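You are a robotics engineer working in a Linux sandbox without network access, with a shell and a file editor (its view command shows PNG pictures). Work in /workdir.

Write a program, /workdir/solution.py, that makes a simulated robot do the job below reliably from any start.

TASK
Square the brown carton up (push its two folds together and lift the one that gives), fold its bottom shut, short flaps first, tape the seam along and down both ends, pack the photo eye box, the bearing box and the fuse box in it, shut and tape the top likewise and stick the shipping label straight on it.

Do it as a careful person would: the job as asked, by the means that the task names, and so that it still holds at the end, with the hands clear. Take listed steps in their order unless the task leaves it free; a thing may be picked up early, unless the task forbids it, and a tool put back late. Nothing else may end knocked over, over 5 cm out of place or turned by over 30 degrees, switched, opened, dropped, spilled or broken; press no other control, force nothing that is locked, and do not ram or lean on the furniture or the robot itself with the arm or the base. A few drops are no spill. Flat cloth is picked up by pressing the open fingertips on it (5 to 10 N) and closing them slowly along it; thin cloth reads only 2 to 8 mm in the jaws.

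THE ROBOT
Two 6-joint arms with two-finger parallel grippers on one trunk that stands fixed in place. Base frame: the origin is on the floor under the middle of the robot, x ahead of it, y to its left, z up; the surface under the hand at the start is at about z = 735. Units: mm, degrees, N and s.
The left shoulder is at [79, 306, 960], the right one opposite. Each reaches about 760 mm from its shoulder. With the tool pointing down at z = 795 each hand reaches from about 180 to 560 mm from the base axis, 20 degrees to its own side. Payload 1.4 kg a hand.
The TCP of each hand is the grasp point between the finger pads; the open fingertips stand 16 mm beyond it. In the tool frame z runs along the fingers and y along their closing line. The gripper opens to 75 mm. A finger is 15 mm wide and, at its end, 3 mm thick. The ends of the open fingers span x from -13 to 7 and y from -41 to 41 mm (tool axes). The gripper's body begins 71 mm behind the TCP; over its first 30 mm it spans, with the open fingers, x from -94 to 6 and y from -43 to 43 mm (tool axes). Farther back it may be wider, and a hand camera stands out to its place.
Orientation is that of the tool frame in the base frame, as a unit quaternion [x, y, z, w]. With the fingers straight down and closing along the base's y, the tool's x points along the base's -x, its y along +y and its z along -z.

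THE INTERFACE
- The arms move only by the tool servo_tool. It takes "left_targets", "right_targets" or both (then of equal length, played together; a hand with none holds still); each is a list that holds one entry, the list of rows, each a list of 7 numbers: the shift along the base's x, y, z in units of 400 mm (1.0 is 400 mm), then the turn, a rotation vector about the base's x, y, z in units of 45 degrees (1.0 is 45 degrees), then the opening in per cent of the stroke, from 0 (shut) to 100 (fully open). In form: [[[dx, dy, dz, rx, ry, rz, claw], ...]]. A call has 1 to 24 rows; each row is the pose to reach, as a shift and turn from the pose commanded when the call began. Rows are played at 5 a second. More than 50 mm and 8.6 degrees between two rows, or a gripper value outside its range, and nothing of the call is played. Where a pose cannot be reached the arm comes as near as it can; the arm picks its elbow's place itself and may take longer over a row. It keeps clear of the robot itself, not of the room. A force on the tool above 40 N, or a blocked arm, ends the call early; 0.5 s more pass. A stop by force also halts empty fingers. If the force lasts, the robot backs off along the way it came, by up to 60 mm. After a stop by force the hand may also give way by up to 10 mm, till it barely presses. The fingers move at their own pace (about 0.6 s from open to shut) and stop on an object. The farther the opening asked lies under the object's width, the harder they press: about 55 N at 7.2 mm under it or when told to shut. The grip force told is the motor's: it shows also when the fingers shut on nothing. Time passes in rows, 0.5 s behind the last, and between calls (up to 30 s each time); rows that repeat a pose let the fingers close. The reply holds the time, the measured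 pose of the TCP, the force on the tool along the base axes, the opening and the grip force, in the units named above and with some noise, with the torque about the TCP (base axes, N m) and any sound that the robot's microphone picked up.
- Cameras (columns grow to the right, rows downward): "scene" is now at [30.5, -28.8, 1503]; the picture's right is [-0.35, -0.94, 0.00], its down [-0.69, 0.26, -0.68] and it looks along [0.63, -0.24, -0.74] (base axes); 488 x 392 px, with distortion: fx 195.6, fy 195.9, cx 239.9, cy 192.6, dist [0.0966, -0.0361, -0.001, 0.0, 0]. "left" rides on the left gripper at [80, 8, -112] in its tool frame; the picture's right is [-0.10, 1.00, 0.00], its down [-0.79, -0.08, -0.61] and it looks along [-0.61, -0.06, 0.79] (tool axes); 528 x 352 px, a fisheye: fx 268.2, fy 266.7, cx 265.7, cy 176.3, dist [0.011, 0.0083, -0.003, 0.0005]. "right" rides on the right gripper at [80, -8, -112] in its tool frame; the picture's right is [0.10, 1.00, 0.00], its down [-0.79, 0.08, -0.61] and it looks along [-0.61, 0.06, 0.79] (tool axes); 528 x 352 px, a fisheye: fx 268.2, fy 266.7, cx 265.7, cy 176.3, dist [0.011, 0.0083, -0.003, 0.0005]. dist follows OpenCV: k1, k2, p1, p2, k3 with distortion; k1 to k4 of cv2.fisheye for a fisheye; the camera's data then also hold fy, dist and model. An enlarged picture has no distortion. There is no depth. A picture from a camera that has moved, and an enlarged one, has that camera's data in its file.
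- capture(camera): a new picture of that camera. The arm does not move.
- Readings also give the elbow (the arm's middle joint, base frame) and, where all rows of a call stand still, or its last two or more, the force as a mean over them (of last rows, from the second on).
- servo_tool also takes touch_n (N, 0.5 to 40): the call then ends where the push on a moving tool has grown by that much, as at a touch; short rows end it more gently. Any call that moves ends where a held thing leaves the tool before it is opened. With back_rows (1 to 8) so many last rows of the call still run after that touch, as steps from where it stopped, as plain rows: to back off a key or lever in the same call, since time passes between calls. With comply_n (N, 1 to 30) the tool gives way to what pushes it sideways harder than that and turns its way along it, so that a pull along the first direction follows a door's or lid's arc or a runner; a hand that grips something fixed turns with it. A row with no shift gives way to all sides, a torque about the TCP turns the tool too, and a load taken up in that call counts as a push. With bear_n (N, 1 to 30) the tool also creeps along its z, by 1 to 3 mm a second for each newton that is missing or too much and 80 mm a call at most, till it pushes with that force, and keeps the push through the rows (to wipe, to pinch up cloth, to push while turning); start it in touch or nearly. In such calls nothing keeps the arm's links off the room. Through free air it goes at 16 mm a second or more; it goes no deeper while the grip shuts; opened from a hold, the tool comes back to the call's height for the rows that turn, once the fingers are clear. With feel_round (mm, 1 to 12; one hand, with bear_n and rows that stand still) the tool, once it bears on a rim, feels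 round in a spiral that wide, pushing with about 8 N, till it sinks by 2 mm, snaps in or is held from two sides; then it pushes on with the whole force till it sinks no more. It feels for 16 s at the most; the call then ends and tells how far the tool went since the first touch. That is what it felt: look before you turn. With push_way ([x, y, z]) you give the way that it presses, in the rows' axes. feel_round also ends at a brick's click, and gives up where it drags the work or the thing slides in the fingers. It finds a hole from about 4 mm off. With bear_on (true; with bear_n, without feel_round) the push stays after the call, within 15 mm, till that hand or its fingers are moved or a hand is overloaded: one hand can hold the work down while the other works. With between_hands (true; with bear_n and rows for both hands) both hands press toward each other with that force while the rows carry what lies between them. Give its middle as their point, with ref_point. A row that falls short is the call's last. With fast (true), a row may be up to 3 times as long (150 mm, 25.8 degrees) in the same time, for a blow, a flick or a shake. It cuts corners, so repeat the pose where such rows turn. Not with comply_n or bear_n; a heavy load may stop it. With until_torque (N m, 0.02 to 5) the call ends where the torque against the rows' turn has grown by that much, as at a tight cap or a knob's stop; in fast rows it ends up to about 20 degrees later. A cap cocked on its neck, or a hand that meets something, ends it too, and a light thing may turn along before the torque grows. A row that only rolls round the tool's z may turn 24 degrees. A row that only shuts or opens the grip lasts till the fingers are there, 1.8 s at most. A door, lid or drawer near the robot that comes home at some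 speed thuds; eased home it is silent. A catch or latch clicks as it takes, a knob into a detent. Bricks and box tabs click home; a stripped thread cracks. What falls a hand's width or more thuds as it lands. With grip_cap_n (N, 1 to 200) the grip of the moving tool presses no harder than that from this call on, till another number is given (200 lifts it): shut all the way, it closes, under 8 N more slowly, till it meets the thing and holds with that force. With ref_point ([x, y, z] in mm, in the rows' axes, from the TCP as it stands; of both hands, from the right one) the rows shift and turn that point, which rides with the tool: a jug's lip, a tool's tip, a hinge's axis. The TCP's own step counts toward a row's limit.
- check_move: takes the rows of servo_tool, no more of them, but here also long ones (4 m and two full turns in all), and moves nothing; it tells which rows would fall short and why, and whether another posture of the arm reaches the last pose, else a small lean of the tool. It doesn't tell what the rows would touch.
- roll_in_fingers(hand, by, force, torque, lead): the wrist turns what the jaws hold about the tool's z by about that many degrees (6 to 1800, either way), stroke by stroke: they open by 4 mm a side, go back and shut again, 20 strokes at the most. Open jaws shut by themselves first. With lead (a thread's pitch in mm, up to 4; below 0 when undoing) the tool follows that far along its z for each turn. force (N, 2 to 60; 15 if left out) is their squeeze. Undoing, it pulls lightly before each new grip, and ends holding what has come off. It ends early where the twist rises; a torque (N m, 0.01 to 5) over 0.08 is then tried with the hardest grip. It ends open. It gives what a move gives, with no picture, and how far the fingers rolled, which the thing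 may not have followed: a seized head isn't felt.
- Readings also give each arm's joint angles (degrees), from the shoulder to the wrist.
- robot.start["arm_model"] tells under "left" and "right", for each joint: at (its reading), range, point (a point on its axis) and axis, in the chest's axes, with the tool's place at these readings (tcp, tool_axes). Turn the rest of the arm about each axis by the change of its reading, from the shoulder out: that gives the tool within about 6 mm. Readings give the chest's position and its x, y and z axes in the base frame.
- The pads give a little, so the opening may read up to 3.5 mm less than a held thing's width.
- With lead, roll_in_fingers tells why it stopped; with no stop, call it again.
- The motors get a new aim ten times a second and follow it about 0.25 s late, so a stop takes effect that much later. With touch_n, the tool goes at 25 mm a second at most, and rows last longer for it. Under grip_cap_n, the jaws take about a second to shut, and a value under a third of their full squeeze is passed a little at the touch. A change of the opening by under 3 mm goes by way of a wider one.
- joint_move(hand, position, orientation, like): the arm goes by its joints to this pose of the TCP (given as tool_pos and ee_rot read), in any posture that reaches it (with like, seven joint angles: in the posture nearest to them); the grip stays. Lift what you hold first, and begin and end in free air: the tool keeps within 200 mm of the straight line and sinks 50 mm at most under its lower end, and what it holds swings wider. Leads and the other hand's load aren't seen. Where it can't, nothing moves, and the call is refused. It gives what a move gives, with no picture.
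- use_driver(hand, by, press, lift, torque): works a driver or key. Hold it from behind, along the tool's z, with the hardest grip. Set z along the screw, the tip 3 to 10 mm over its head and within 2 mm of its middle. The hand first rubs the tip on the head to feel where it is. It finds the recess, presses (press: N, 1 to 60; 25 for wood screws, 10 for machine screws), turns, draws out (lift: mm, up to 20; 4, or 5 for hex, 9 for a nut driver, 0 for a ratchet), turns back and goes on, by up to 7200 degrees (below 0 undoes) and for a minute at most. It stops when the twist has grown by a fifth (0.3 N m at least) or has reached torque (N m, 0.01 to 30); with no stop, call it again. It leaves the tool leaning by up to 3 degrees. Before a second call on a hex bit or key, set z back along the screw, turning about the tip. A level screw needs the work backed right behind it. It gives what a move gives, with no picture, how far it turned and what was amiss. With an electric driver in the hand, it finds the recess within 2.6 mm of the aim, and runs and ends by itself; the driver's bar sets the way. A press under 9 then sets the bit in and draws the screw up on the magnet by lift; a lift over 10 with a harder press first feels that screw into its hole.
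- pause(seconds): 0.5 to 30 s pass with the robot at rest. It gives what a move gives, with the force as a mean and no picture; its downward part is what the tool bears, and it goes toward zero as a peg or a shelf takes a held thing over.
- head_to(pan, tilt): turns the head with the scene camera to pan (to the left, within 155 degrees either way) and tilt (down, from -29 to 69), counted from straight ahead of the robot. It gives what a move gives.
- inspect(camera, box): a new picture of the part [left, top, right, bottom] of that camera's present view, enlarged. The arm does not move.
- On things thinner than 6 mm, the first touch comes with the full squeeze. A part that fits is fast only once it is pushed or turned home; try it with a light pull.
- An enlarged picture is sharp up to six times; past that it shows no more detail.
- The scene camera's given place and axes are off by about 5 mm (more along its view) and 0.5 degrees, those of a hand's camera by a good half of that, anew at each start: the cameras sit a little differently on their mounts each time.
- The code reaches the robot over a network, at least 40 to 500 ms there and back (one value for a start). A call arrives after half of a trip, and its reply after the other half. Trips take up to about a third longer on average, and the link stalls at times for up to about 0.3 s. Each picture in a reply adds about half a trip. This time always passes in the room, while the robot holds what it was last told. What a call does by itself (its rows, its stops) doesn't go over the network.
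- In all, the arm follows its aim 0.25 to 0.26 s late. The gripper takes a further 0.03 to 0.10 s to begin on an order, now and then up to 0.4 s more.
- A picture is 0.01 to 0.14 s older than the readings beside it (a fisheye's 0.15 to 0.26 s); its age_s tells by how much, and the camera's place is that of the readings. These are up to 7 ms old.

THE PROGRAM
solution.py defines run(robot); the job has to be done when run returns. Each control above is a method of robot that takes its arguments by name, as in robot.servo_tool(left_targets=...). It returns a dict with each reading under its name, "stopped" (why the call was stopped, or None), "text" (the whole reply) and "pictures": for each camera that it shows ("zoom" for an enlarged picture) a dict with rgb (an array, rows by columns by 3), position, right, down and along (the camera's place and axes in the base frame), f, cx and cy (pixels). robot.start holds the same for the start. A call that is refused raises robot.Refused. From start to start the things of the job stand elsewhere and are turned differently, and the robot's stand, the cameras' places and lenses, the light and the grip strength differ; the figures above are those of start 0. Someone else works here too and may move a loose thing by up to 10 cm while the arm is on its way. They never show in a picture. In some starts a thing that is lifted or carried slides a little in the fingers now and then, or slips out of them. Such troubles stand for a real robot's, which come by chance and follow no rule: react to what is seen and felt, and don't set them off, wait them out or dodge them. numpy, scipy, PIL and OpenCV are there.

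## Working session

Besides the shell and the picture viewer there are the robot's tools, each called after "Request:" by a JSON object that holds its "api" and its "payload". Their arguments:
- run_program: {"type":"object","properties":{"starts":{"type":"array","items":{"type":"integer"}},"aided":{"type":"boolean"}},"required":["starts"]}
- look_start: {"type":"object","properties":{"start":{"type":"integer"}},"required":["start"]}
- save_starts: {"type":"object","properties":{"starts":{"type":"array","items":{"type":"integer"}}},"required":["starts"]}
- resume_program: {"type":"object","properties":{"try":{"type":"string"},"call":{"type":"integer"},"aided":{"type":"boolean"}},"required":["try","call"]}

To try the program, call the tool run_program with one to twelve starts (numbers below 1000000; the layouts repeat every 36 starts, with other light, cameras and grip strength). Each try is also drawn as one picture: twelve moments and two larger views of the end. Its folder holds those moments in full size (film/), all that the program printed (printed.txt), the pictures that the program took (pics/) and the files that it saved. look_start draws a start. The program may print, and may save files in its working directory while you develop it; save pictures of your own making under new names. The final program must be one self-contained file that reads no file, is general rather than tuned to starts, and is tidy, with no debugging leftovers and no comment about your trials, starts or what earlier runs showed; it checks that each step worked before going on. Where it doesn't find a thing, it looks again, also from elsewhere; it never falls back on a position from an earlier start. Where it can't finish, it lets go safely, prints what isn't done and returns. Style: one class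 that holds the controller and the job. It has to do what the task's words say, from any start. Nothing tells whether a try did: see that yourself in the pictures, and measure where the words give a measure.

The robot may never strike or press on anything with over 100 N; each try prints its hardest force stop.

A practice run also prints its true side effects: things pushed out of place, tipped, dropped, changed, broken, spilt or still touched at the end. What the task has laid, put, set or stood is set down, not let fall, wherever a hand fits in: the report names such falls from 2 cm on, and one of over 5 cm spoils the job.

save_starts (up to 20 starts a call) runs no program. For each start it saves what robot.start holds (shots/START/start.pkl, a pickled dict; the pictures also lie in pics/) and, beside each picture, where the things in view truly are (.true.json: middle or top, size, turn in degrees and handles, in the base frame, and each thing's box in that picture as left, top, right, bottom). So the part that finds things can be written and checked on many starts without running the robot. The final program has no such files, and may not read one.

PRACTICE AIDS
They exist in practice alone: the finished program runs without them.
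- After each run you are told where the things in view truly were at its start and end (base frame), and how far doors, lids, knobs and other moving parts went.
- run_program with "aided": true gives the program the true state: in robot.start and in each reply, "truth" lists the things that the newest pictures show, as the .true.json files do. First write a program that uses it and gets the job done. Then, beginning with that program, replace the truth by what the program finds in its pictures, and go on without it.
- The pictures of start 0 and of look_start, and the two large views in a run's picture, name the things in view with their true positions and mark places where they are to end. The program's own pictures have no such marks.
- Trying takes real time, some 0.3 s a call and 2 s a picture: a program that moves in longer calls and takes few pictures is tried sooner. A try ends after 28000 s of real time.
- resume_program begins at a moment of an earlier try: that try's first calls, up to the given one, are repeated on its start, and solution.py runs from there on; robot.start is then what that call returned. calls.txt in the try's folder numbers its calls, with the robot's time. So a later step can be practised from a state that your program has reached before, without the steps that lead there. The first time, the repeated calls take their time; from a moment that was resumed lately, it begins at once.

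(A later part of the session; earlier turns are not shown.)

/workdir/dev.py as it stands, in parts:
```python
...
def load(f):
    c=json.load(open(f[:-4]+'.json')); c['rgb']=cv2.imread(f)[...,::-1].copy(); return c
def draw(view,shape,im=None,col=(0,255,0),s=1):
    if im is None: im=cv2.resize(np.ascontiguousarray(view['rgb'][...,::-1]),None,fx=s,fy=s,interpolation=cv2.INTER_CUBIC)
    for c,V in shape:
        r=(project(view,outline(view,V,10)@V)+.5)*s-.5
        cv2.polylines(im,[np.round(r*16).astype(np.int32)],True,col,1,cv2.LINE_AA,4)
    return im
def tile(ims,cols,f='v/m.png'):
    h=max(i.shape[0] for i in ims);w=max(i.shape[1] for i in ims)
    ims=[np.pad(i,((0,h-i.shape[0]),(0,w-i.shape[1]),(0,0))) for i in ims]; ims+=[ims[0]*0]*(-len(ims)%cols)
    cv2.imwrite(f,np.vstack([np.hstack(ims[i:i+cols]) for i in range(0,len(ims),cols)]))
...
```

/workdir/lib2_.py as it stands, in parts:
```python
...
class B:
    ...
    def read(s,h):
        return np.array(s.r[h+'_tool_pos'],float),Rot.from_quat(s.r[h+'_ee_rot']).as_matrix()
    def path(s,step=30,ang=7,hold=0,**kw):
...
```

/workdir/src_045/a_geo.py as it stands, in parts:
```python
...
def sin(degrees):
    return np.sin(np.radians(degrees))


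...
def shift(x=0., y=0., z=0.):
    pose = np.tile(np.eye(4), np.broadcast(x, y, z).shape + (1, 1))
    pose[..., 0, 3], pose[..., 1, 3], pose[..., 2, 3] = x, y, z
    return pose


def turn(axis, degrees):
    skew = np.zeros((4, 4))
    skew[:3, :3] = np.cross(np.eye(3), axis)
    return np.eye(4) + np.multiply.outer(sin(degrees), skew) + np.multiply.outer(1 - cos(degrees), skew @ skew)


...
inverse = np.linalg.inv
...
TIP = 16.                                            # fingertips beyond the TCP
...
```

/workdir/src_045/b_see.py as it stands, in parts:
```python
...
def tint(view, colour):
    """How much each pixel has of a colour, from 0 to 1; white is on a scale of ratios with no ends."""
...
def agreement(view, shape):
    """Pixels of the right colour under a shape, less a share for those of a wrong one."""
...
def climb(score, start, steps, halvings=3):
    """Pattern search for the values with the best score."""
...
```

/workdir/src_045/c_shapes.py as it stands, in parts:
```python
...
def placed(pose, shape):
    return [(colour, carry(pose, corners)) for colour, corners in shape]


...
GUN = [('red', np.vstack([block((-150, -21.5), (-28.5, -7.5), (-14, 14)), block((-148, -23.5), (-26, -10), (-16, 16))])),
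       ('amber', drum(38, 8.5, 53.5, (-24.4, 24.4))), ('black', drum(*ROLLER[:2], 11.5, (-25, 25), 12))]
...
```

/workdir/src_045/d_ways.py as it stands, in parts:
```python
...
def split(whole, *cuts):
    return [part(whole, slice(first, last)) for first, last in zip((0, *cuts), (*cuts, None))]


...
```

```bash
cd /workdir && cat mk.sh harness.py ed.py lg.sh dev.py sim.py; ls runs | tail -30; df -h /workdir | tail -1
```

```text
#!/bin/bash
# mk.sh [upto] [try call]  -> development build;  mk.sh final -> clean build
if [ "$1" = final ]; then cat src/*.py > solution.py; exit; fi
R=None; [ -n "$2" ] && R="('$2', $3)"
(echo "import os; os.environ['OPENBLAS_NUM_THREADS']='1'"; cat src/*.py; echo "UPTO, RESUME = ${1:-99}, $R"; cat harness.py; [ -n "$X" ] && cat $X) > solution.py; python -m py_compile solution.py && echo built


# ======== development harness
import pickle, time, traceback
np.set_printoptions(precision=1, suppress=True, linewidth=200)
class Counting:
    def __init__(s, robot, n): s.robot = robot; s.n = n; s.start = robot.start; s.Refused = robot.Refused; s.truth = {}; s.now = []; s.t = 0
    def __getattr__(s, k):
        f = getattr(s.robot, k)
        def g(**a):
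            s.n += 1
            try: r = f(**a)
            except s.Refused as e: LOG(f'REFUSED {k} {e}'); raise
            s.t = r.get('time_s', s.t)
            js = lambda: ' '.join(str([round(v) for v in r.get(h + '_joint angles', [])]) for h in SIDE)
            if r.get('stopped'): LOG(f'STOP {k} {r["stopped"][:90]} {js()}')
            if r.get('heard'): LOG(f'heard {r["heard"]}')
            if 'out of reach' in r.get('text', ''): LOG('REACH ' + r['text'][r['text'].index('out of reach') - 11:][:260].replace('\n', ' ') + js())
            if k in ('inspect', 'capture'): s.now = r.get('truth') or []; s.truth.update({t['name']: t for t in s.now})
            return r
        return g
def LOG(t):
    with open('log.txt', 'a') as f: f.write(f'{C.n:4d} {C.t:4.0f} {time.process_time():4.0f} {t}\n')
def traced(name, after=None, before=None):
    f = getattr(Packer, name)
    def g(s, *a, **k):
        if before: LOG(f'{name} {before(s, *a, **k)}')
        r = f(s, *a, **k)
        if after:
            t = after(s, r, *a, **k)
            if t: LOG(f'{name}: {t}')
        return r
    setattr(Packer, name, g)
def angles():
    o = [''.join(w[0] for w in t['name'].split()[2:]).replace('bw', 'Bw') + f"={t['now']:.0f}" for t in C.now if 'now' in t]
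    o += [f"{t['name'][:7]}{[round(v) for v in t['centre']]}y{t['yaw']:.0f}t{t['tilt']}" for t in C.now if t['name'] in ('brown carton', 'shipping label', *BOXES)]
    return ' '.join(sorted(o))
TRUE = {'carton': 'brown carton', 'label': 'shipping label', 'tape gun': 'red tape gun', 'leaflet': 'carton leaflet'}
def versus(s, n):
    t = C.truth.get(TRUE.get(n, n)); return f"{n} {s.places.get(n)} true {t and (t['centre'], t['yaw'], t['tilt'])}"
traced('survey', lambda s, r: f'edges {s.near} {s.left}\n' + '\n'.join('      ' + versus(s, n) for n in s.places))
traced('fit_arm', lambda s, r, h: f'{h} {len(s.sightings[h])} {s.errors[h]}')
traced('measure', lambda s, r, *a: f"{r} {s.places['carton']} {angles()}")
_match = Packer.match
def match(*a):
    r = _match(*a); LOG(f'match_carton {r[0]} {r[1]:.2f}'); return r
Packer.match = staticmethod(match)
for _n in ('tape_cover', 'label_on_top', 'seen_inside'): traced(_n, lambda s, r, *a: f'{r}')
traced('push_box', lambda s, r, n: f'{n} {s.places[n]}')
traced('measure_corner', lambda s, r: f"{s.corner:.1f} {s.places['carton']} {angles()}")
traced('refind', lambda s, r, n: versus(s, n) + ' ON SIDE' * (s.boxes.get(n) != BOXES.get(n)))
traced('confirm', lambda s, r, h, n: f'{2 * six_of(inverse(on_table(*s.places[n])) @ r @ on_table(*s.places[n]))[[0, 1, 5]]}')
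traced('follow', lambda s, r, ways, *a, **k: ' | '.join(f"{h[0]} {origin(w.poses[-1]).round()} e{(origin(s.tip(h)) - origin(w.poses[-1])).round()} F{w.forces[-1].round()} w{s.opening(h):.0f}" for h, w in ways.items()))
for _n in ('slide', 'haul'): traced(_n, before=lambda s, g, *a: f"{s.places['carton']} -> {g}")
traced('drag', before=lambda s, h, n, p, w, g: f"{h} {n} {s.places[n]} -> {g}")
traced('squeeze', before=lambda s, m, g, *a, **k: f"half {m[1]:.0f} {s.places['carton']} -> {g}")
traced('shift_box', lambda s, r, n, d: f'{n} {s.places[n]}')
def rolled(s, r, tape, hold):
    F = inverse(on_table(*s.places['carton'])); p = s.loads['right'].point; now = carry(F @ s.tip('right'), p[None])[0]; aim_ = carry(F @ tape.poses[-1], p[None])[0]
    s.zoom((*s.places['carton'][:2], 880), 560)
    return f"roller {aim_.round()} e{(now - aim_).round()} turn {six_of(F @ s.tip('right') @ inverse(tape.poses[-1]) @ inverse(F))[3:].round()} {angles()}"
traced('roll', rolled)
traced('trim', lambda s, r, h, w, *a: f'{origin(r)} left {s.miss(h, w)}')
def in_hand(s, *a):
    s.reading = s.robot.pause(seconds=.5); view = s.hand_view('right'); load = s.loads['right']; grip = s.grip_
    gun = s.tip('right') @ inverse(grip)
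    six, share, _ = fit(lambda six: [(view, placed(gun @ nudge(six), GUN))], np.zeros(6), (5, 1.5, 5, 2, 4, 1), (20, 12, 8, 4, 2, 2))
    pickle.dump((dict(view, tints={}), gun), open(f'gun_{C.n}.pkl', 'wb'))
    t = [t for t in C.now if t['name'] == 'red tape gun']
    return f"in hand {six} {share:.2f} est {origin(gun)} true {t and (t[0]['centre'], t[0]['tilt'])} q {s.read_joints('right')} lag {s.command['right'][:6] - s.read_joints('right')}"
_choose = Packer.choose_gun_grip
def choose(s):
    r = _choose(s); s.grip_ = r[0]; LOG(f'gun grip {origin(r[0])} tilt {bearing(-r[0][2, 2], r[0][0, 2]):.0f} cost {r[2]:.1f}'); return r
Packer.choose_gun_grip = choose
traced('roll_tape', in_hand, in_hand)
traced('break_open', lambda s, r, p: f"{r} span {length(origin(s.tip('left')) - origin(s.tip('right'))):.1f}")
traced('let_go', before=lambda s: traceback.format_exc(limit=-1).strip().split('\n')[-1])
_plan = Packer.plan
def plan(s, hand, action, start=None, goal=None, load=EMPTY, blocks=()):
    c = s.rate(hand, action, s.places['carton'] if start is None else start, goal, load, blocks=blocks)
    if c.min() > 8: LOG(f'plan {hand} cost {c.min():.1f} option {c.argmin()}')
    return _plan(s, hand, action, start, goal, load, blocks)
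Packer.plan = plan
def run(robot):
    global C
    C = Counting(robot, RESUME[1] if RESUME else 0); first = 0
    if RESUME:
        job = Packer.__new__(Packer); first, state = pickle.load(open(f'/workdir/runs/{RESUME[0]}/state_{RESUME[1]}.pkl', 'rb')); job.__dict__.update({'gun_home': None, **state}, robot=C, loads=dict.fromkeys(SIDE, EMPTY), returns={}, adrift=set()); job.boxes = {n: Box(*state.get('boxes', BOXES)[n]) for n in BOXES}; first -= 10 <= first < 15 and RESUME[0] < '043'
    else: job = Packer(C)
    todo = job.steps()
    def wrapped(k, name, step):
        def g():
            state = {a: v for a, v in job.__dict__.items() if a not in ('robot', 'steps', 'loads', 'returns')}
            state['sight'] = None; state['boxes'] = {n: tuple(b) for n, b in job.boxes.items()}
            if state['scene']: state['scene'] = {a: v for a, v in state['scene'].items() if a not in ('rgb', 'chroma', 'tints')}
            state['reading'] = {a: v for a, v in state['reading'].items() if a != 'pictures'}
            pickle.dump((k, state), open(f'state_{C.n}.pkl', 'wb')); LOG(f'==== {k} {name}'); step()
        return g
    job.steps = lambda: [(n, wrapped(k, n, f)) for k, (n, f) in enumerate(todo)][first:UPTO]
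    try: job.run()
    except Exception: LOG(traceback.format_exc()); print(traceback.format_exc()[-600:])
    try:
        job.zoom((*job.places['carton'][:2], 800), 450); C.capture(camera='scene')
        LOG('final ' + angles() + str([(t['centre'], t['yaw']) for t in C.now if t['name'] in ('red tape gun', 'label feeder')]))
        if C.now: job.stand_back(PARKED); C.head_to(pan=150., tilt=0.)
    except Exception: pass
    LOG('end')
import sys
def sub(f, a, b, n=1):
    p='/workdir/'+(f if '.' in f else [x for x in ['src/'+y for y in sorted(__import__('os').listdir('/workdir/src'))] if x[4]==f][0])
    s=open(p).read()
    if s.count(a)!=n: print('!!',f,s.count(a),repr(a[:70])); return
    open(p,'w').write(s.replace(a,b))
def swap(f, start, end, new):
    """replace from start marker up to (not including) end marker"""
    p='/workdir/'+(f if '.' in f else [x for x in ['src/'+y for y in sorted(__import__('os').listdir('/workdir/src'))] if x[4]==f][0])
    s=open(p).read()
    if s.count(start)!=1: print('!!',f,s.count(start),repr(start[:70])); return
    i=s.index(start); j=s.index(end,i+len(start)) if end else len(s)
    open(p,'w').write(s[:i]+new+s[j:])
#!/bin/bash
# lg.sh try from to [width]: compact log
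awk -v a=${2:-0} -v b=${3:-99999} '$1+0>=a && $1+0<=b' runs/$1/log.txt | grep -v -E 'match_carton|fit_arm' | sed -E 's/ (bearing|fuse bo|photo e|shippin)\[[^ ]+ [^ ]+ [^ ]+//g; s/ F\[-?0\. +-?0\. +-?0\.\]//g; s/\.( |\])/\1/g; s/ +/ /g; s/\[ /[/g; s/follow: //; s/ \(the readings.*//; s/ [a-z]{3}=-?[01]\b//g' | cut -c1-${4:-170}
import glob,json,pickle,time,sys,os
os.environ.setdefault('OMP_NUM_THREADS','1'); os.environ.setdefault('OPENBLAS_NUM_THREADS','1')
_all=f'/tmp/all_{os.getpid()}.py'
open(_all,'w').write(''.join(open(f).read() for f in sorted(glob.glob('/workdir/src/*.py'))))
exec(compile(open(_all).read(),_all,'exec'))
np.set_printoptions(precision=1,suppress=True,linewidth=200)
def load(f):
    c=json.load(open(f[:-4]+'.json')); c['rgb']=cv2.imread(f)[...,::-1].copy(); return c
def draw(view,shape,im=None,col=(0,255,0),s=1):
    if im is None: im=cv2.resize(np.ascontiguousarray(view['rgb'][...,::-1]),None,fx=s,fy=s,interpolation=cv2.INTER_CUBIC)
    for c,V in shape:
        r=(project(view,outline(view,V,10)@V)+.5)*s-.5
        cv2.polylines(im,[np.round(r*16).astype(np.int32)],True,col,1,cv2.LINE_AA,4)
    return im
def tile(ims,cols,f='v/m.png'):
    h=max(i.shape[0] for i in ims);w=max(i.shape[1] for i in ims)
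    ims=[np.pad(i,((0,h-i.shape[0]),(0,w-i.shape[1]),(0,0))) for i in ims]; ims+=[ims[0]*0]*(-len(ims)%cols)
    cv2.imwrite(f,np.vstack([np.hstack(ims[i:i+cols]) for i in range(0,len(ims),cols)]))
def tp(t,dyaw=0): return np.array([*t['centre'][:2],t['yaw']+dyaw])
class _U(pickle.Unpickler):
    def find_class(s,m,n):
        return globals()[n] if n in globals() and not m.startswith('numpy') and m!='builtins' else super().find_class(m,n)
def job_at(run,call):
    k,st=_U(open(f'/workdir/runs/{run}/state_{call}.pkl','rb')).load()
    j=Packer.__new__(Packer); j.__dict__.update({'gun_home':None,**st},loads=dict.fromkeys(SIDE,EMPTY),returns={},homes={},adrift=set()); j.boxes={n:Box(*st.get('boxes',BOXES)[n]) for n in BOXES}; return j
def zoom_at(run,call):
    """the zoom picture of this inspect call"""
    calls=[int(l.split()[0]) for l in open(f'/workdir/runs/{run}/calls.txt') if 'inspect' in l]
    return sorted(glob.glob(f'/workdir/runs/{run}/pics/*zoom.png'))[calls.index(call)]
def zoom_after(run,call):
    return zoom_at(run,min(int(l.split()[0]) for l in open(f'/workdir/runs/{run}/calls.txt') if 'inspect' in l and int(l.split()[0])>call))
"""Offline planning test: perfect perception, kinematic arms."""
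from dev import *
LAY=pickle.load(open('/workdir/layouts.pkl','rb'))
FIX={6:dict(edges=(324,400)),10:dict(edges=(224,420)),9:{'tape gun':(450,-520,0)},28:{'tape gun':(440,-536,10)},24:{'tape gun':(520,-500,12)},35:{'tape gun':(500,-620,12)},
     4:{'tape gun':(625,-616,25)},1:{'leaflet':(652,-434,1)}}
class Fake:
    class Refused(Exception): pass
    def __init__(s,n): s.start=pickle.load(open(f'/workdir/shots/{n}/start.pkl','rb'))
    def pause(s,**k): return s.start
class Sim(Packer):
    def __init__(s,n,verbose):
        super().__init__(Fake(n)); s.n=n; s.rows=0; s.log=[]; s.verbose=verbose; s.bent=False; s.worst=0
        for h in SIDE: s.errors[h][[3,6]]=3,12
    def say(s,t): s.log.append(t)
    def survey(s):
        P=dict(LAY[s.n],**FIX.get(s.n,{})); s.near,s.left=P.pop('edges'); s.places={k:np.array(v,float) for k,v in P.items()}
    def calibrate(s): s.say('views %d %d'%tuple(len(np.unique(s.view_points(h),axis=0)) for h in SIDE))
    def refind(s,name): pass
    def confirm(s,hand,name): s.expect=22 if name=='tape gun' else BOXES[name].wide; return np.eye(4)
    def fit_arm(s,h): pass
    def measure(s,*shapes):
        s.stand_back()
        if shapes: s.shape=shapes[0]
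        return 0
    def tape_cover(s): return 1
    labelled=0
    def label_on_top(s):
        s.labelled+=1; return np.array([0,30,0.]) if s.labelled>1 else None
    def push_box(s,n): a=s.places[n]; super().push_box(n); s.say('PUSH %s %s'%(n[:5],(s.places[n]-a).round()))
    def squeeze(s,m,g,sh,friction=0):
        super().squeeze(m,g,sh,friction)
        if friction: s.say('shove%d %s'%(m[1],s.places['carton'].round()))
    def measure_corner(s):
        s.stand_back()
        if s.bent: s.corner=90; s.shape=lying_shape(90)
    def break_open(s,p): s.bent=True; return True
    def drag(s,h,n,p,w,g): s.expect=w; super().drag(h,n,p,w,g); s.say('%s %s'%('drag' if n=='carton' else 'TOW!',s.places[n].round()))
    def slide(s,g): super().slide(g); s.say('slide %s'%s.places['carton'].round())
    def shift_box(s,n,d): k=len(s.log); super().shift_box(n,d); s.log[k:]=[x for x in s.log[k:] if 'PUSH' in x]; s.say('BOX %s %s'%(n[:5],s.places[n].round()))
    def tip_over(s,*a): super().tip_over(*a); s.say('tip %s'%s.places['carton'].round())
    def opening(s,h): return s.expect
    def tip(s,h): return s.last[h]
    last={}
    def follow(s,ways,*a,**k):
        for h,w in ways.items(): s.last[h]=w.poses[-1]
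        super().follow(ways,*a,**k)
    def roll(s,t,h):
        super().roll(t,h)
        return ['rip']
    def drive(s,routes,step=36,hold=0):
        for h,r in routes.items(): s.command[h]=r[-1]
        s.rows+=max(map(len,routes.values()))+hold+3
    def travel(s,goals):
        if not s.verbose>1: return s.drive({h:g[None] for h,g in goals.items()})
        super().travel(goals)
    def plan(s,hand,action,start=None,goal=None,load=EMPTY,blocks=()):
        c=s.rate(hand,action,s.places['carton'] if start is None else start,goal,load,blocks=blocks)
        if sys._getframe(1).f_code.co_name=='lay_label' and 'peel' not in sys._getframe(1).f_locals: return super().plan(hand,action,start,goal,load,blocks)
        if sys._getframe(1).f_code.co_name!='shift_box' and c.min()>s.worst: s.worst=c.min(); s.where=s.stepname
        s.say('%s%.0f'%(hand[0],c.min())+('!' if c.min()>20 else ''))
        return super().plan(hand,action,start,goal,load,blocks)
    def retry(s,work,*a,**k): return work(*a)
    def go(s,upto=99):
        for name,step in s.steps()[:upto]:
            t=time.time(); s.log=[]; s.stepname=name
            try: step()
            except RuntimeError as e:
                print(s.n,'FAIL',name,e,*s.log); return
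            if (s.verbose==1 or s.verbose==-1 and 'long' in name) or any('!' in x or 'PUSH' in x for x in s.log) or sum('BOX' in x for x in s.log)>2: print(f'{s.n:2d} {name[:22]:22s} {time.time()-t:4.1f}s',*s.log,flush=True)
        print(s.n,'done worst %.0f'%s.worst,s.where[:22],'rows',s.rows,flush=True)
if __name__=='__main__':
    for n in eval(sys.argv[1]): Sim(n,int(sys.argv[2])).go(int(sys.argv[3]) if len(sys.argv)>3 else 99)
042_start19
042_start25
042_start27
042_start28
042_start3
042_start30
042_start34
042_start4
042_start8
043_start0
043_start1
043_start2
043_start3
043_start4
043_start5
043_start6
043_start7
044_start28
045_start1
045_start11
045_start12
045_start16
045_start19
045_start26
045_start27
045_start28
045_start3
045_start32
045_start34
045_start4
/dev/vda        252G  4.0G   78G   5% /
```

```bash
cd /workdir && grep -h -A0 STOP runs/045_*/log.txt | cut -c1-200; grep -h -i 'force' runs/045_start26/calls.txt | head; ls runs/045_start26
```

```text
 312  890   58 STOP servo_tool stopped in row 20 (left hand): the held thing left the tool; the commanded pose is now the [40, 41, 0, 87, 35, 79, 16] [9, 9, 0, 140, 16, 82, 34]
--
 105  203   15 STOP servo_tool stopped in row 8 (left hand): the held thing left the tool; the commanded pose is now the  [45, 45, 0, 77, 61, 121, 100] [-42, 0, 0, 100, 60, 90, 0]
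--
 513 1282  101 STOP servo_tool stopped in row 8 (left hand): the held thing left the tool; the commanded pose is now the  [9, 62, 0, 46, 50, 75, -42] [-42, 0, 0, 100, 60, 90, 0]
--
 585 1440  104 STOP servo_tool stopped in row 2 (left hand): the force on the tool passed its limit at 40 N (the readings [12, 77, 0, 27, 73, 106, 117] [-41, 0, 0, 100, 60, 90, 0]
--
 348  964   84 STOP servo_tool stopped in row 21 (left hand): the held thing left the tool; the commanded pose is now the [30, 51, 0, 70, 48, 74, 1] [18, 12, 0, 136, 13, 83, 48]
 351  968   84 STOP servo_tool stopped in row 1 (left hand): the held thing left the tool; the commanded pose is now the  [30, 51, 0, 70, 48, 74, 1] [18, 12, 0, 136, 13, 83, 48]
--
 425 1046  100 STOP servo_tool stopped in row 20 (right hand): the held thing left the tool; the commanded pose is now th [38, 26, 0, 114, 25, 80, 35] [16, 9, 0, 139, 16, 77, 23]
--
 177  491   60 STOP servo_tool stopped in row 1 (right hand): the held thing left the tool; the commanded pose is now the [51, 32, 0, 74, 41, 92, 5] [-33, 48, 0, 60, 51, 76, -25]
--
 269  710   70 STOP servo_tool stopped in row 9 (right hand): the held thing left the tool; the commanded pose is now the [53, 38, 0, 67, 44, 97, 15] [3, 48, 0, 58, 73, 13, 100]
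--
 157  359   54 STOP servo_tool stopped in row 7 (left hand): the force on the tool passed its limit at 40 N (the readings [39, 49, 0, 121, -33, 74, 71] [-47, 45, 0, 102, 39, 62, -16]
--
 170  398   61 STOP servo_tool stopped in row 6 (left hand): the force on the tool passed its limit at 40 N (the readings [40, 49, 0, 121, -35, 73, 71] [-47, 45, 0, 102, 39, 62, -16]
--
 183  437   68 STOP servo_tool stopped in row 6 (left hand): the force on the tool passed its limit at 40 N (the readings [40, 49, 0, 121, -35, 73, 71] [-47, 45, 0, 102, 38, 62, -16]
--
 227  579   81 STOP servo_tool stopped in row 8 (left hand): the force on the tool passed its limit at 40 N (the readings [32, 49, 0, 123, -67, 62, 89] [-55, 19, 0, 150, 16, 38, 45]
--
 149  330   41 STOP servo_tool stopped in row 6 (left hand): the force on the tool passed its limit at 40 N (the readings [44, 46, 0, 128, -44, 78, 82] [-52, 50, 0, 97, 45, 56, -30]
--
 147  343   33 STOP servo_tool stopped in row 20 (left hand): the held thing left the tool; the commanded pose is now the [40, 42, 0, 70, 51, 82, 41] [0, 15, 0, 114, 34, 78, 7]
--
 339  804   71 STOP servo_tool stopped in row 8 (left hand): the held thing left the tool; the commanded pose is now the  [21, 64, 0, 42, 68, 78, 115] [-42, 0, 0, 100, 60, 90, 0]
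--
 376  865   80 STOP servo_tool stopped in row 21 (left hand): the held thing left the tool; the commanded pose is now the [28, 38, 0, 93, 39, 72, 4] [26, 11, 0, 137, 15, 88, 59]
--
 142  297   34 STOP servo_tool stopped in row 6 (left hand): the force on the tool passed its limit at 40 N (the readings [21, 47, 0, 111, -16, 75, 68] [-20, 60, 0, 70, 49, 58, -5]
--
 198  462   51 STOP servo_tool stopped in row 20 (right hand): the held thing left the tool; the commanded pose is now th [27, 43, 0, 68, 54, 79, 25] [9, 30, 0, 89, 46, 72, 15]
 201  465   51 STOP servo_tool stopped in row 1 (right hand): the held thing left the tool; the commanded pose is now the [27, 43, 0, 68, 54, 79, 25] [9, 30, 0, 89, 46, 72, 15]
 202  466   51 STOP joint_move stopped (right hand): the held thing left the tool; the commanded pose is now the measured [27, 43, 0, 68, 54, 79, 25] [9, 30, 0, 89, 46, 72, 15]
 204  469   51 STOP servo_tool stopped in row 1 (right hand): the held thing left the tool; the commanded pose is now the [27, 43, 0, 68, 54, 79, 25] [9, 29, 0, 90, 45, 72, 14]
--
 480 1122  103 STOP servo_tool stopped in row 11 (left hand): the held thing left the tool; the commanded pose is now the [41, 44, 0, 99, 6, 129, 45] [-42, 0, 0, 100, 60, 90, 0]
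--
 568 1325  112 STOP servo_tool stopped in row 21 (left hand): the held thing left the tool; the commanded pose is now the [39, 60, 0, 54, 49, 83, 39] [-6, 35, 0, 99, 37, 70, -4]
--
 165  370   39 STOP servo_tool stopped in row 20 (left hand): the held thing left the tool; the commanded pose is now the [24, 42, 0, 69, 54, 78, 24] [13, 36, 0, 80, 53, 77, 17]
--
 439 1028   89 STOP servo_tool stopped in row 21 (left hand): the held thing left the tool; the commanded pose is now the [39, 63, 0, 47, 53, 80, 36] [-7, 32, 0, 104, 37, 74, 1]
 440 1028   89 STOP joint_move stopped (left hand): the held thing left the tool; the commanded pose is now the measured  [40, 63, 0, 47, 53, 80, 36] [-6, 32, 0, 104, 37, 73, 1]
calls.txt
film
film.png
log.txt
pics
printed.txt
solution.py
state_0.pkl
state_12.pkl
state_164.pkl
state_177.pkl
state_190.pkl
state_208.pkl
state_223.pkl
state_233.pkl
state_248.pkl
state_71.pkl
state_89.pkl
```

```bash
cd /workdir && ./lg.sh 045_start27 140 232 200; ./lg.sh 045_start26 135 165 200
```

```text
 141 299 33 l [297 -108 794] e[-3 0 -5] w0 | r [360 -423 794] e[-3 1 -3] w0
 144 308 34 measure: 0 [337.1 -195.5 -88.8] Bw=178 brown c[340, -205, 737]y-89t0 lw=2
 144 308 40 plan left cost 15.3 option 23
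 144 308 40 plan right cost 14.9 option 15
 147 325 41 l [334 -66 744] e[-0 0 0] w0 | r [343 -475 744] e[0 -1 2] w0
 148 328 41 l [334 -66 736] e[-2 2 2] F[0 0 -2] w0 | r [343 -475 736] e[-1 -1 3] F[0 0 -2] w0
 149 330 41 STOP servo_tool stopped in row 6 (left hand): the force on the tool passed its limit at 40 N
 151 332 41 let_go RuntimeError: stopped in row 6 (left hand): the force on the tool passed its limit at 40 N
 152 334 41 l [336 -80 802] e[-0 -0 -1] w12
 153 336 41 r [341 -476 801] e[-0 3 -3] w12
 156 346 41 ==== 3 square the carton up
 157 346 42 measure_corner: 2.2 [336.9 -195.6 -88.7] Bw=178 brown c[340, -205, 737]y-89t0 lw=2
 157 346 49 plan left cost 17.8 option 23
 157 346 49 plan right cost 15.9 option 23
 160 365 49 l [334 -66 744] e[-1 0 1] w0 | r [343 -475 744] e[-1 -0 1] w0
 161 367 49 l [334 -66 736] e[-3 3 0] F[0 0 -2] w0 | r [343 -475 736] e[-1 -2 -0] F[0 0 -2] w0
 162 370 49 l [335 -86 736] e[-1 5 -0] F[0 0 -1] w0 | r [343 -475 744] e[-2 3 -3] w0
 163 372 49 r [343 -451 744] e[3 -11 -2] w0
 164 374 49 r [343 -451 745] e[2 -11 -2] w0
 164 374 49 trim: [0 0 1.4] left [2.2 -10.9 -0.1]
 165 375 49 l [335 -88 736] e[2 4 -1] F[0 -4 -1] w0 | r [343 -453 745] e[4 -13 -2] F[-0 4 -0] w0
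 166 379 49 l [335 -88 736] e[0 3 -2] F[0 -19 -1] w0 | r [343 -453 745] e[-0 -14 -4] F[-0 19 0] w0
 167 384 49 l [335 -88 736] e[1 3 -1] F[0 -10 -1] w0 | r [342 -431 816] e[4 -9 4] F[-0 10 -2] w0
 167 384 49 break_open: True span 364.7
 168 389 49 l [335 -88 736] e[2 2 -0] F[0 -3 -1] w0 | r [338 -250 875] e[-2 -3 -4] F[-0 3 -2] w16
 169 391 49 l [332 24 805] e[-0 -1 0] w0 | r [338 -250 875] e[-7 -0 -5] F[-0 2 -4] w16
 170 394 49 r [337 -197 839] e[8 -14 6] F[-0 1 -4] w16
 172 416 49 r [342 -410 941] e[-0 -0 -0] w16
 174 421 50 measure_corner: 89.5 [309.6 -178.5 -100.4] Bw=88 rw=92
 174 421 50 ==== 4 stand it bottom up
 175 421 51 measure: 0 [309.7 -178.5 -100.7] Bw=88 rw=92
 175 421 53 squeeze half 113 [309.7 -178.5 -100.7] -> [343.7 -153.6 -110.3]
 178 435 53 l [334 -49 813] e[0 0 1] w48 | r [285 -308 813] e[-1 -0 1] w48
 179 438 53 l [331 -66 813] e[4 5 0] F[-1 -7 1] w48 | r [288 -291 813] e[-2 -2 -2] F[1 7 1] w48
 181 445 53 l [383 -46 861] e[-4 -1 17] F[-2 -7 1] w48 | r [304 -261 861] e[10 -5 6] F[2 7 1] w48
 182 448 53 l [400 -0 931] e[0 -1 -2] w48 | r [287 -307 931] e[1 -0 -1] w48
 185 456 53 measure: 0 [370.2 -163.5 -87 ] Bw=109 brown c[298, -151, 861]y-87t90 rw=71
 185 456 53 ==== 5 fold the short flaps of the bottom
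 186 456 53 measure: 0 [370.1 -163.5 -87 ] Bw=109 brown c[298, -151, 861]y-87t90 rw=71
 186 456 55 haul [370.1 -163.5 -87 ] -> [353 -245.9 -96.9]
 186 456 55 squeeze half 113 [370.1 -163.5 -87 ] -> [353 -245.9 -96.9]
 189 467 55 l [363 -32 861] e[2 -1 3] w48 | r [377 -295 861] e[1 -1 1] w48
 190 470 55 l [364 -49 861] e[-1 3 -2] F[0 -7 0] w48 | r [376 -278 861] e[1 -3 -2] F[-0 7 0] w48
 191 474 55 l [367 -132 861] e[3 3 -1] F[-1 -7 0] w48 | r [339 -359 861] e[-1 -4 -3] F[1 7 0] w48
 192 477 55 l [373 -84 931] e[-0 0 -5] w48 | r [333 -408 931] e[1 2 -1] w48
 195 485 55 measure: 0 [355 -245.2 -99.6] Bw=87 brown c[280, -245, 861]y-100t90 rw=93
 198 495 57 l [347 -84 946] e[-0 0 4] w74 | r [338 -402 946] e[1 0 0] w75
 199 499 57 l [338 -138 859] e[6 -3 60] w23 | r [348 -348 859] e[19 -18 12] w23
 201 509 57 l [343 -105 963] e[-0 -2 -2] w75 | r [342 -381 963] e[-1 1 -1] w75
 204 517 57 measure: 1 [355.3 -216 -101.8] Bw=89 bbf=-2 brown c[281, -212, 861]y-102t90 lbf=37 rbf=8 rw=91
 204 517 57 let_go RuntimeError: the short flaps stay up
 205 519 57 l [308 498 1044] e[0 -1 -0] w75
 206 521 57 r [305 -484 1032] e[-1 1 -1] w75
 208 524 57 ==== 5 fold the short flaps of the bottom
 209 524 57 measure: 0 [355.1 -216 -101.7] Bw=89 bbf=-2 brown c[281, -212, 861]y-102t90 lbf=37 rbf=8 rw=91
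 211 533 59 l [353 -54 946] e[0 0 3] w75 | r [308 -368 946] e[-0 -0 1] w75
 212 537 59 l [342 -109 859] e[19 12 53] w24 | r [320 -313 859] e[16 -10 9] w23
 214 547 59 l [348 -76 963] e[-0 2 -5] w75 | r [313 -346 963] e[-1 0 -0] w75
 217 554 59 measure: 1 [364.8 -197.2 -99 ] Bw=93 brown c[290, -190, 861]y-99t90 btf=6 ftf=-4 lbf=47 rbf=9 rw=87
 217 554 59 let_go RuntimeError: the short flaps stay up
 218 557 59 l [309 497 1046] e[-0 -1 -0] w75
 219 559 59 r [305 -485 1033] e[-0 1 -1] w75
 221 562 59 ==== 5 fold the short flaps of the bottom
 222 562 59 measure: 0 [365.1 -197.3 -99.1] Bw=93 brown c[290, -190, 861]y-99t90 btf=6 ftf=-4 lbf=47 rbf=9 rw=87
 225 572 61 l [356 -36 946] e[-0 1 2] w75 | r [350 -355 946] e[1 -1 -1] w75
 226 576 61 l [347 -91 859] e[22 -4 90] w29 | r [359 -300 859] e[1 0 1] w23
 228 586 61 l [352 -57 963] e[-1 -1 -3] w75 | r [353 -333 963] e[-0 0 -0] w75
 231 594 61 measure: 0 [361.7 -140.6 -110.6] Bw=93 brown c[293, -117, 861]y-112t90 btf=6 lbf=62 rbf=8 rw=87
 231 594 61 ==== 6 fold the long flaps and tape the seam of the bottom
 232 594 61 measure: 0 [361.7 -140.5 69.4] Bw=93 brown c[293, -117, 861]y-112t90 btf=6 lbf=62 rbf=8 rw=87
 135 263 31 l [366 -179 794] e[-2 1 -5] w0 | r [384 -549 794] e[-1 1 -3] w0
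 138 272 31 measure: 0 [418.1 -303.6 -120.1] Bw=178 brown c[431, -309, 737]y-120t0 lw=2
 138 272 38 slide [418.1 -303.6 -120.1] -> [337.4 -187.5 -93.8]
 142 297 39 l [295 -130 794] e[-2 1 -4] w0 | r [407 -483 794] e[-2 2 -3] w0
 145 306 39 measure: 0 [374.7 -241.3 -102.7] Bw=178 brown c[387, -247, 737]y-103t0 lw=2
 145 306 46 slide [374.7 -241.3 -102.7] -> [337.4 -187.5 -93.8]
 149 329 47 l [245 -99 794] e[-2 2 -5] w0 | r [420 -426 794] e[-3 1 -3] w0
 152 337 47 measure: 0 [342.5 -192.8 -92.6] Bw=178 brown c[355, -199, 737]y-93t0 lw=2
 152 337 53 plan left cost 12.0 option 23
 152 337 53 plan right cost 11.1 option 13
 155 354 53 l [348 -63 744] e[-1 0 1] w0 | r [330 -472 744] e[-1 -1 3] w0
 156 356 53 l [348 -63 736] e[-3 3 1] F[0 0 -2] w0 | r [330 -472 736] e[-0 -2 1] F[0 0 -2] w0
 157 359 54 STOP servo_tool stopped in row 7 (left hand): the force on the tool passed its limit at 40 N
 159 361 54 let_go RuntimeError: stopped in row 7 (left hand): the force on the tool passed its limit at 40 N
 160 363 54 l [351 -69 796] e[-1 -0 -1] w12
 161 365 54 r [328 -472 801] e[-1 2 -2] w12
 164 376 54 ==== 3 square the carton up
 165 376 55 measure_corner: 2.2 [342.6 -192.9 -92.5] Bw=178 brown c[355, -199, 737]y-93t0 lw=2
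 165 376 61 plan left cost 14.0 option 23
 165 376 61 plan right cost 11.5 option 13
```

```bash
cd /workdir && cat > g1.py <<'EOF'
from dev import *
import re
for f in sorted(glob.glob('runs/045_*/gun_*.pkl'),key=lambda f:(f.split('/')[1],int(re.findall(r'gun_(\d+)',f)[0]))):
    view,gun=pickle.load(open(f,'rb'))
    log=open(os.path.dirname(f)+'/log.txt').read().split('\n'); n=int(re.findall(r'gun_(\d+)',f)[0])
    g=[l for l in log if 'gun grip' in l and int(l.split()[0])<=n][-1]
    tilt=float(re.findall(r'tilt (-?\d+)',g)[0]); x=float(re.findall(r'\[\s*(-?[\d.]+)',g)[0])-TIP*sin(tilt)
    piv=shift(x,-18,-2)
    def shape(v,parts=GUN): return placed(gun@piv@shift(v[1],0,v[2])@turn(Y,v[0])@inverse(piv),parts)
    ps=np.arange(-24,25,2.)
    a=[agreement(view,shape((p,0,0))) for p in ps]
    r=[agreement(view,shape((p,0,0),GUN[:1])) for p in ps]
    am=[agreement(view,shape((p,0,0),GUN[1:2])) for p in ps]
    v,top=climb(lambda v:agreement(view,shape(v,GUN[:2])),(0,0,0),(4,4,3))
    print(f[5:],tilt,round(x),'all',ps[np.argmax(a)],round(max(a)),'red',ps[np.argmax(r)],round(max(r)),'amber',ps[np.argmax(am)],round(max(am)),v,round(top))
EOF
python g1.py
```

```text
045_start1/gun_184.pkl 21.0 -43 all 2.0 7825 red 2.0 8946 amber 14.0 -728 [ 6.   1.5 -4.1] 7689
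045_start1/gun_210.pkl 21.0 -43 all 4.0 7823 red 2.0 8905 amber 14.0 -473 [ 6.  0. -3.] 8018
045_start1/gun_359.pkl 21.0 -43 all 2.0 7477 red 2.0 8519 amber 16.0 -592 [ 6.   1.5 -4.9] 7470
045_start1/gun_383.pkl 21.0 -43 all 2.0 7330 red 2.0 8325 amber 14.0 -364 [ 5.   1.  -5.6] 7666
045_start11/gun_251.pkl 21.0 -43 all 2.0 7507 red -2.0 8405 amber 16.0 -645 [ 1.  -2.  -3.8] 7300
045_start11/gun_319.pkl 21.0 -43 all 2.0 7328 red 0.0 8245 amber 16.0 -746 [ 5.   3.  -6.8] 7115
045_start11/gun_377.pkl 27.0 -43 all 0.0 8738 red 0.0 9274 amber 12.0 -575 [ 1.5 -3.5 -1.1] 8379
045_start11/gun_403.pkl 27.0 -43 all 0.0 9098 red 0.0 9809 amber 12.0 -389 [ 0. -5.  0.] 9157
045_start12/gun_186.pkl 21.0 -43 all 2.0 7205 red 0.0 8480 amber 16.0 -879 [ 4.  4. -6.] 7133
045_start12/gun_210.pkl 21.0 -43 all 4.0 7259 red 0.0 8544 amber 12.0 -455 [ 4.  4. -6.] 7713
045_start12/gun_398.pkl 21.0 -43 all 2.0 7187 red 0.0 8320 amber 16.0 -687 [ 4.  4. -6.] 7218
045_start12/gun_423.pkl 21.0 -43 all 4.0 7472 red 0.0 8468 amber 14.0 -218 [ 5.  4. -6.] 7901
045_start16/gun_254.pkl 21.0 -43 all 2.0 7071 red -2.0 7831 amber 16.0 -588 [ 5.5  2.  -6. ] 6903
045_start16/gun_278.pkl 21.0 -43 all 0.0 6194 red -2.0 7785 amber 18.0 -605 [ 6.   3.  -8.2] 6877
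045_start16/gun_480.pkl 21.0 -43 all 2.0 7260 red 2.0 7974 amber 14.0 -668 [ 5.  -3.  -3.8] 6996
045_start16/gun_505.pkl 21.0 -43 all 2.0 6706 red 2.0 8078 amber 16.0 -798 [ 4.   3.  -3.4] 6966
045_start19/gun_209.pkl 21.0 -43 all 2.0 7490 red 0.0 8993 amber 20.0 -1211 [ 3.   2.  -3.8] 7277
045_start19/gun_254.pkl 21.0 -43 all 6.0 3704 red -4.0 5771 amber 24.0 132 [ 19.5  -7.  -31.1] 7713
045_start28/gun_163.pkl 21.0 -43 all 0.0 8307 red 0.0 9099 amber 14.0 -803 [ 0.   0.5 -1.5] 7888
045_start28/gun_187.pkl 21.0 -43 all 0.0 8707 red -2.0 9127 amber 12.0 26 [ 0. -1. -3.] 8877
045_start28/gun_372.pkl 21.0 -43 all 0.0 8040 red -2.0 8692 amber 14.0 -507 [ 0.   2.  -4.5] 7892
045_start28/gun_396.pkl 21.0 -43 all -2.0 8742 red -2.0 8746 amber 14.0 440 [ 0.  -3.  -4.5] 9054
045_start3/gun_197.pkl 21.0 -43 all 0.0 7795 red 0.0 7822 amber 14.0 -25 [ 1.  -6.  -2.6] 7630
045_start3/gun_223.pkl 21.0 -43 all 0.0 7087 red 0.0 7790 amber 16.0 -61 [ 1. -5. -3.] 7497
045_start3/gun_431.pkl 21.0 -43 all 0.0 7626 red -2.0 7580 amber 16.0 84 [ 0.5 -8.5 -3. ] 7535
045_start3/gun_455.pkl 21.0 -43 all 0.0 7092 red -2.0 7344 amber 16.0 441 [ 0.5 -8.5 -3. ] 7682
045_start32/gun_239.pkl 21.0 -43 all 2.0 8743 red 0.0 9529 amber 14.0 -698 [ 7.  6. -6.] 8412
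045_start32/gun_266.pkl 21.0 -43 all 2.0 8983 red 0.0 9742 amber 12.0 -470 [ 0.  -2.   0.8] 8907
045_start32/gun_423.pkl 21.0 -43 all 4.0 9258 red 2.0 10125 amber 12.0 -1025 [ 5.5  7.5 -3. ] 8827
045_start32/gun_447.pkl 21.0 -43 all 4.0 9344 red 4.0 10164 amber 10.0 -930 [ 4.5  8.5 -1.5] 9081
045_start34/gun_257.pkl 33.0 -43 all -2.0 10868 red -2.0 11170 amber 6.0 -421 [ 1.   0.  -3.8] 10673
045_start34/gun_346.pkl 33.0 -43 all -2.0 10659 red -2.0 10850 amber 8.0 -185 [ 0.   0.  -3.4] 10562
045_start34/gun_372.pkl 33.0 -43 all -2.0 10867 red -2.0 11295 amber 6.0 -64 [ 0.  -0.5 -3. ] 11195
045_start34/gun_624.pkl 27.0 -43 all -2.0 8284 red -4.0 8958 amber 12.0 -411 [ 0.   1.  -4.9] 8355
045_start34/gun_648.pkl 27.0 -43 all 0.0 9182 red 0.0 9817 amber 10.0 -196 [ 0.  -2.  -1.5] 9488
045_start4/gun_233.pkl 21.0 -43 all 2.0 8218 red 2.0 9318 amber 14.0 -479 [ 4.   4.5 -3. ] 8340
045_start4/gun_259.pkl 21.0 -43 all 2.0 8356 red 2.0 9310 amber 12.0 -482 [ 4.5  3.  -3.8] 8441
045_start4/gun_486.pkl 21.0 -43 all 2.0 7425 red -2.0 8521 amber 16.0 -141 [ 4.   1.5 -6.4] 7886
045_start4/gun_510.pkl 21.0 -43 all 2.0 7663 red 0.0 8498 amber 14.0 -137 [ 1. -1. -3.] 8069
```

```bash
cd /workdir && cat > g2.py <<'EOF'
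from dev import *
ims=[]
for f in ['19/gun_209','19/gun_254','34/gun_257','3/gun_223']:
    view,gun=pickle.load(open(f'runs/045_start{f}.pkl','rb'))
    im=draw(view,placed(gun,GUN))
    t=np.dstack([tint(view,'black'),tint(view,'amber'),tint(view,'red')])
    ims+=[im,draw(view,placed(gun,GUN),(t*255).astype(np.uint8),(255,255,255))]
tile(ims,2)
EOF
python g2.py
```

```text
(no output)
```

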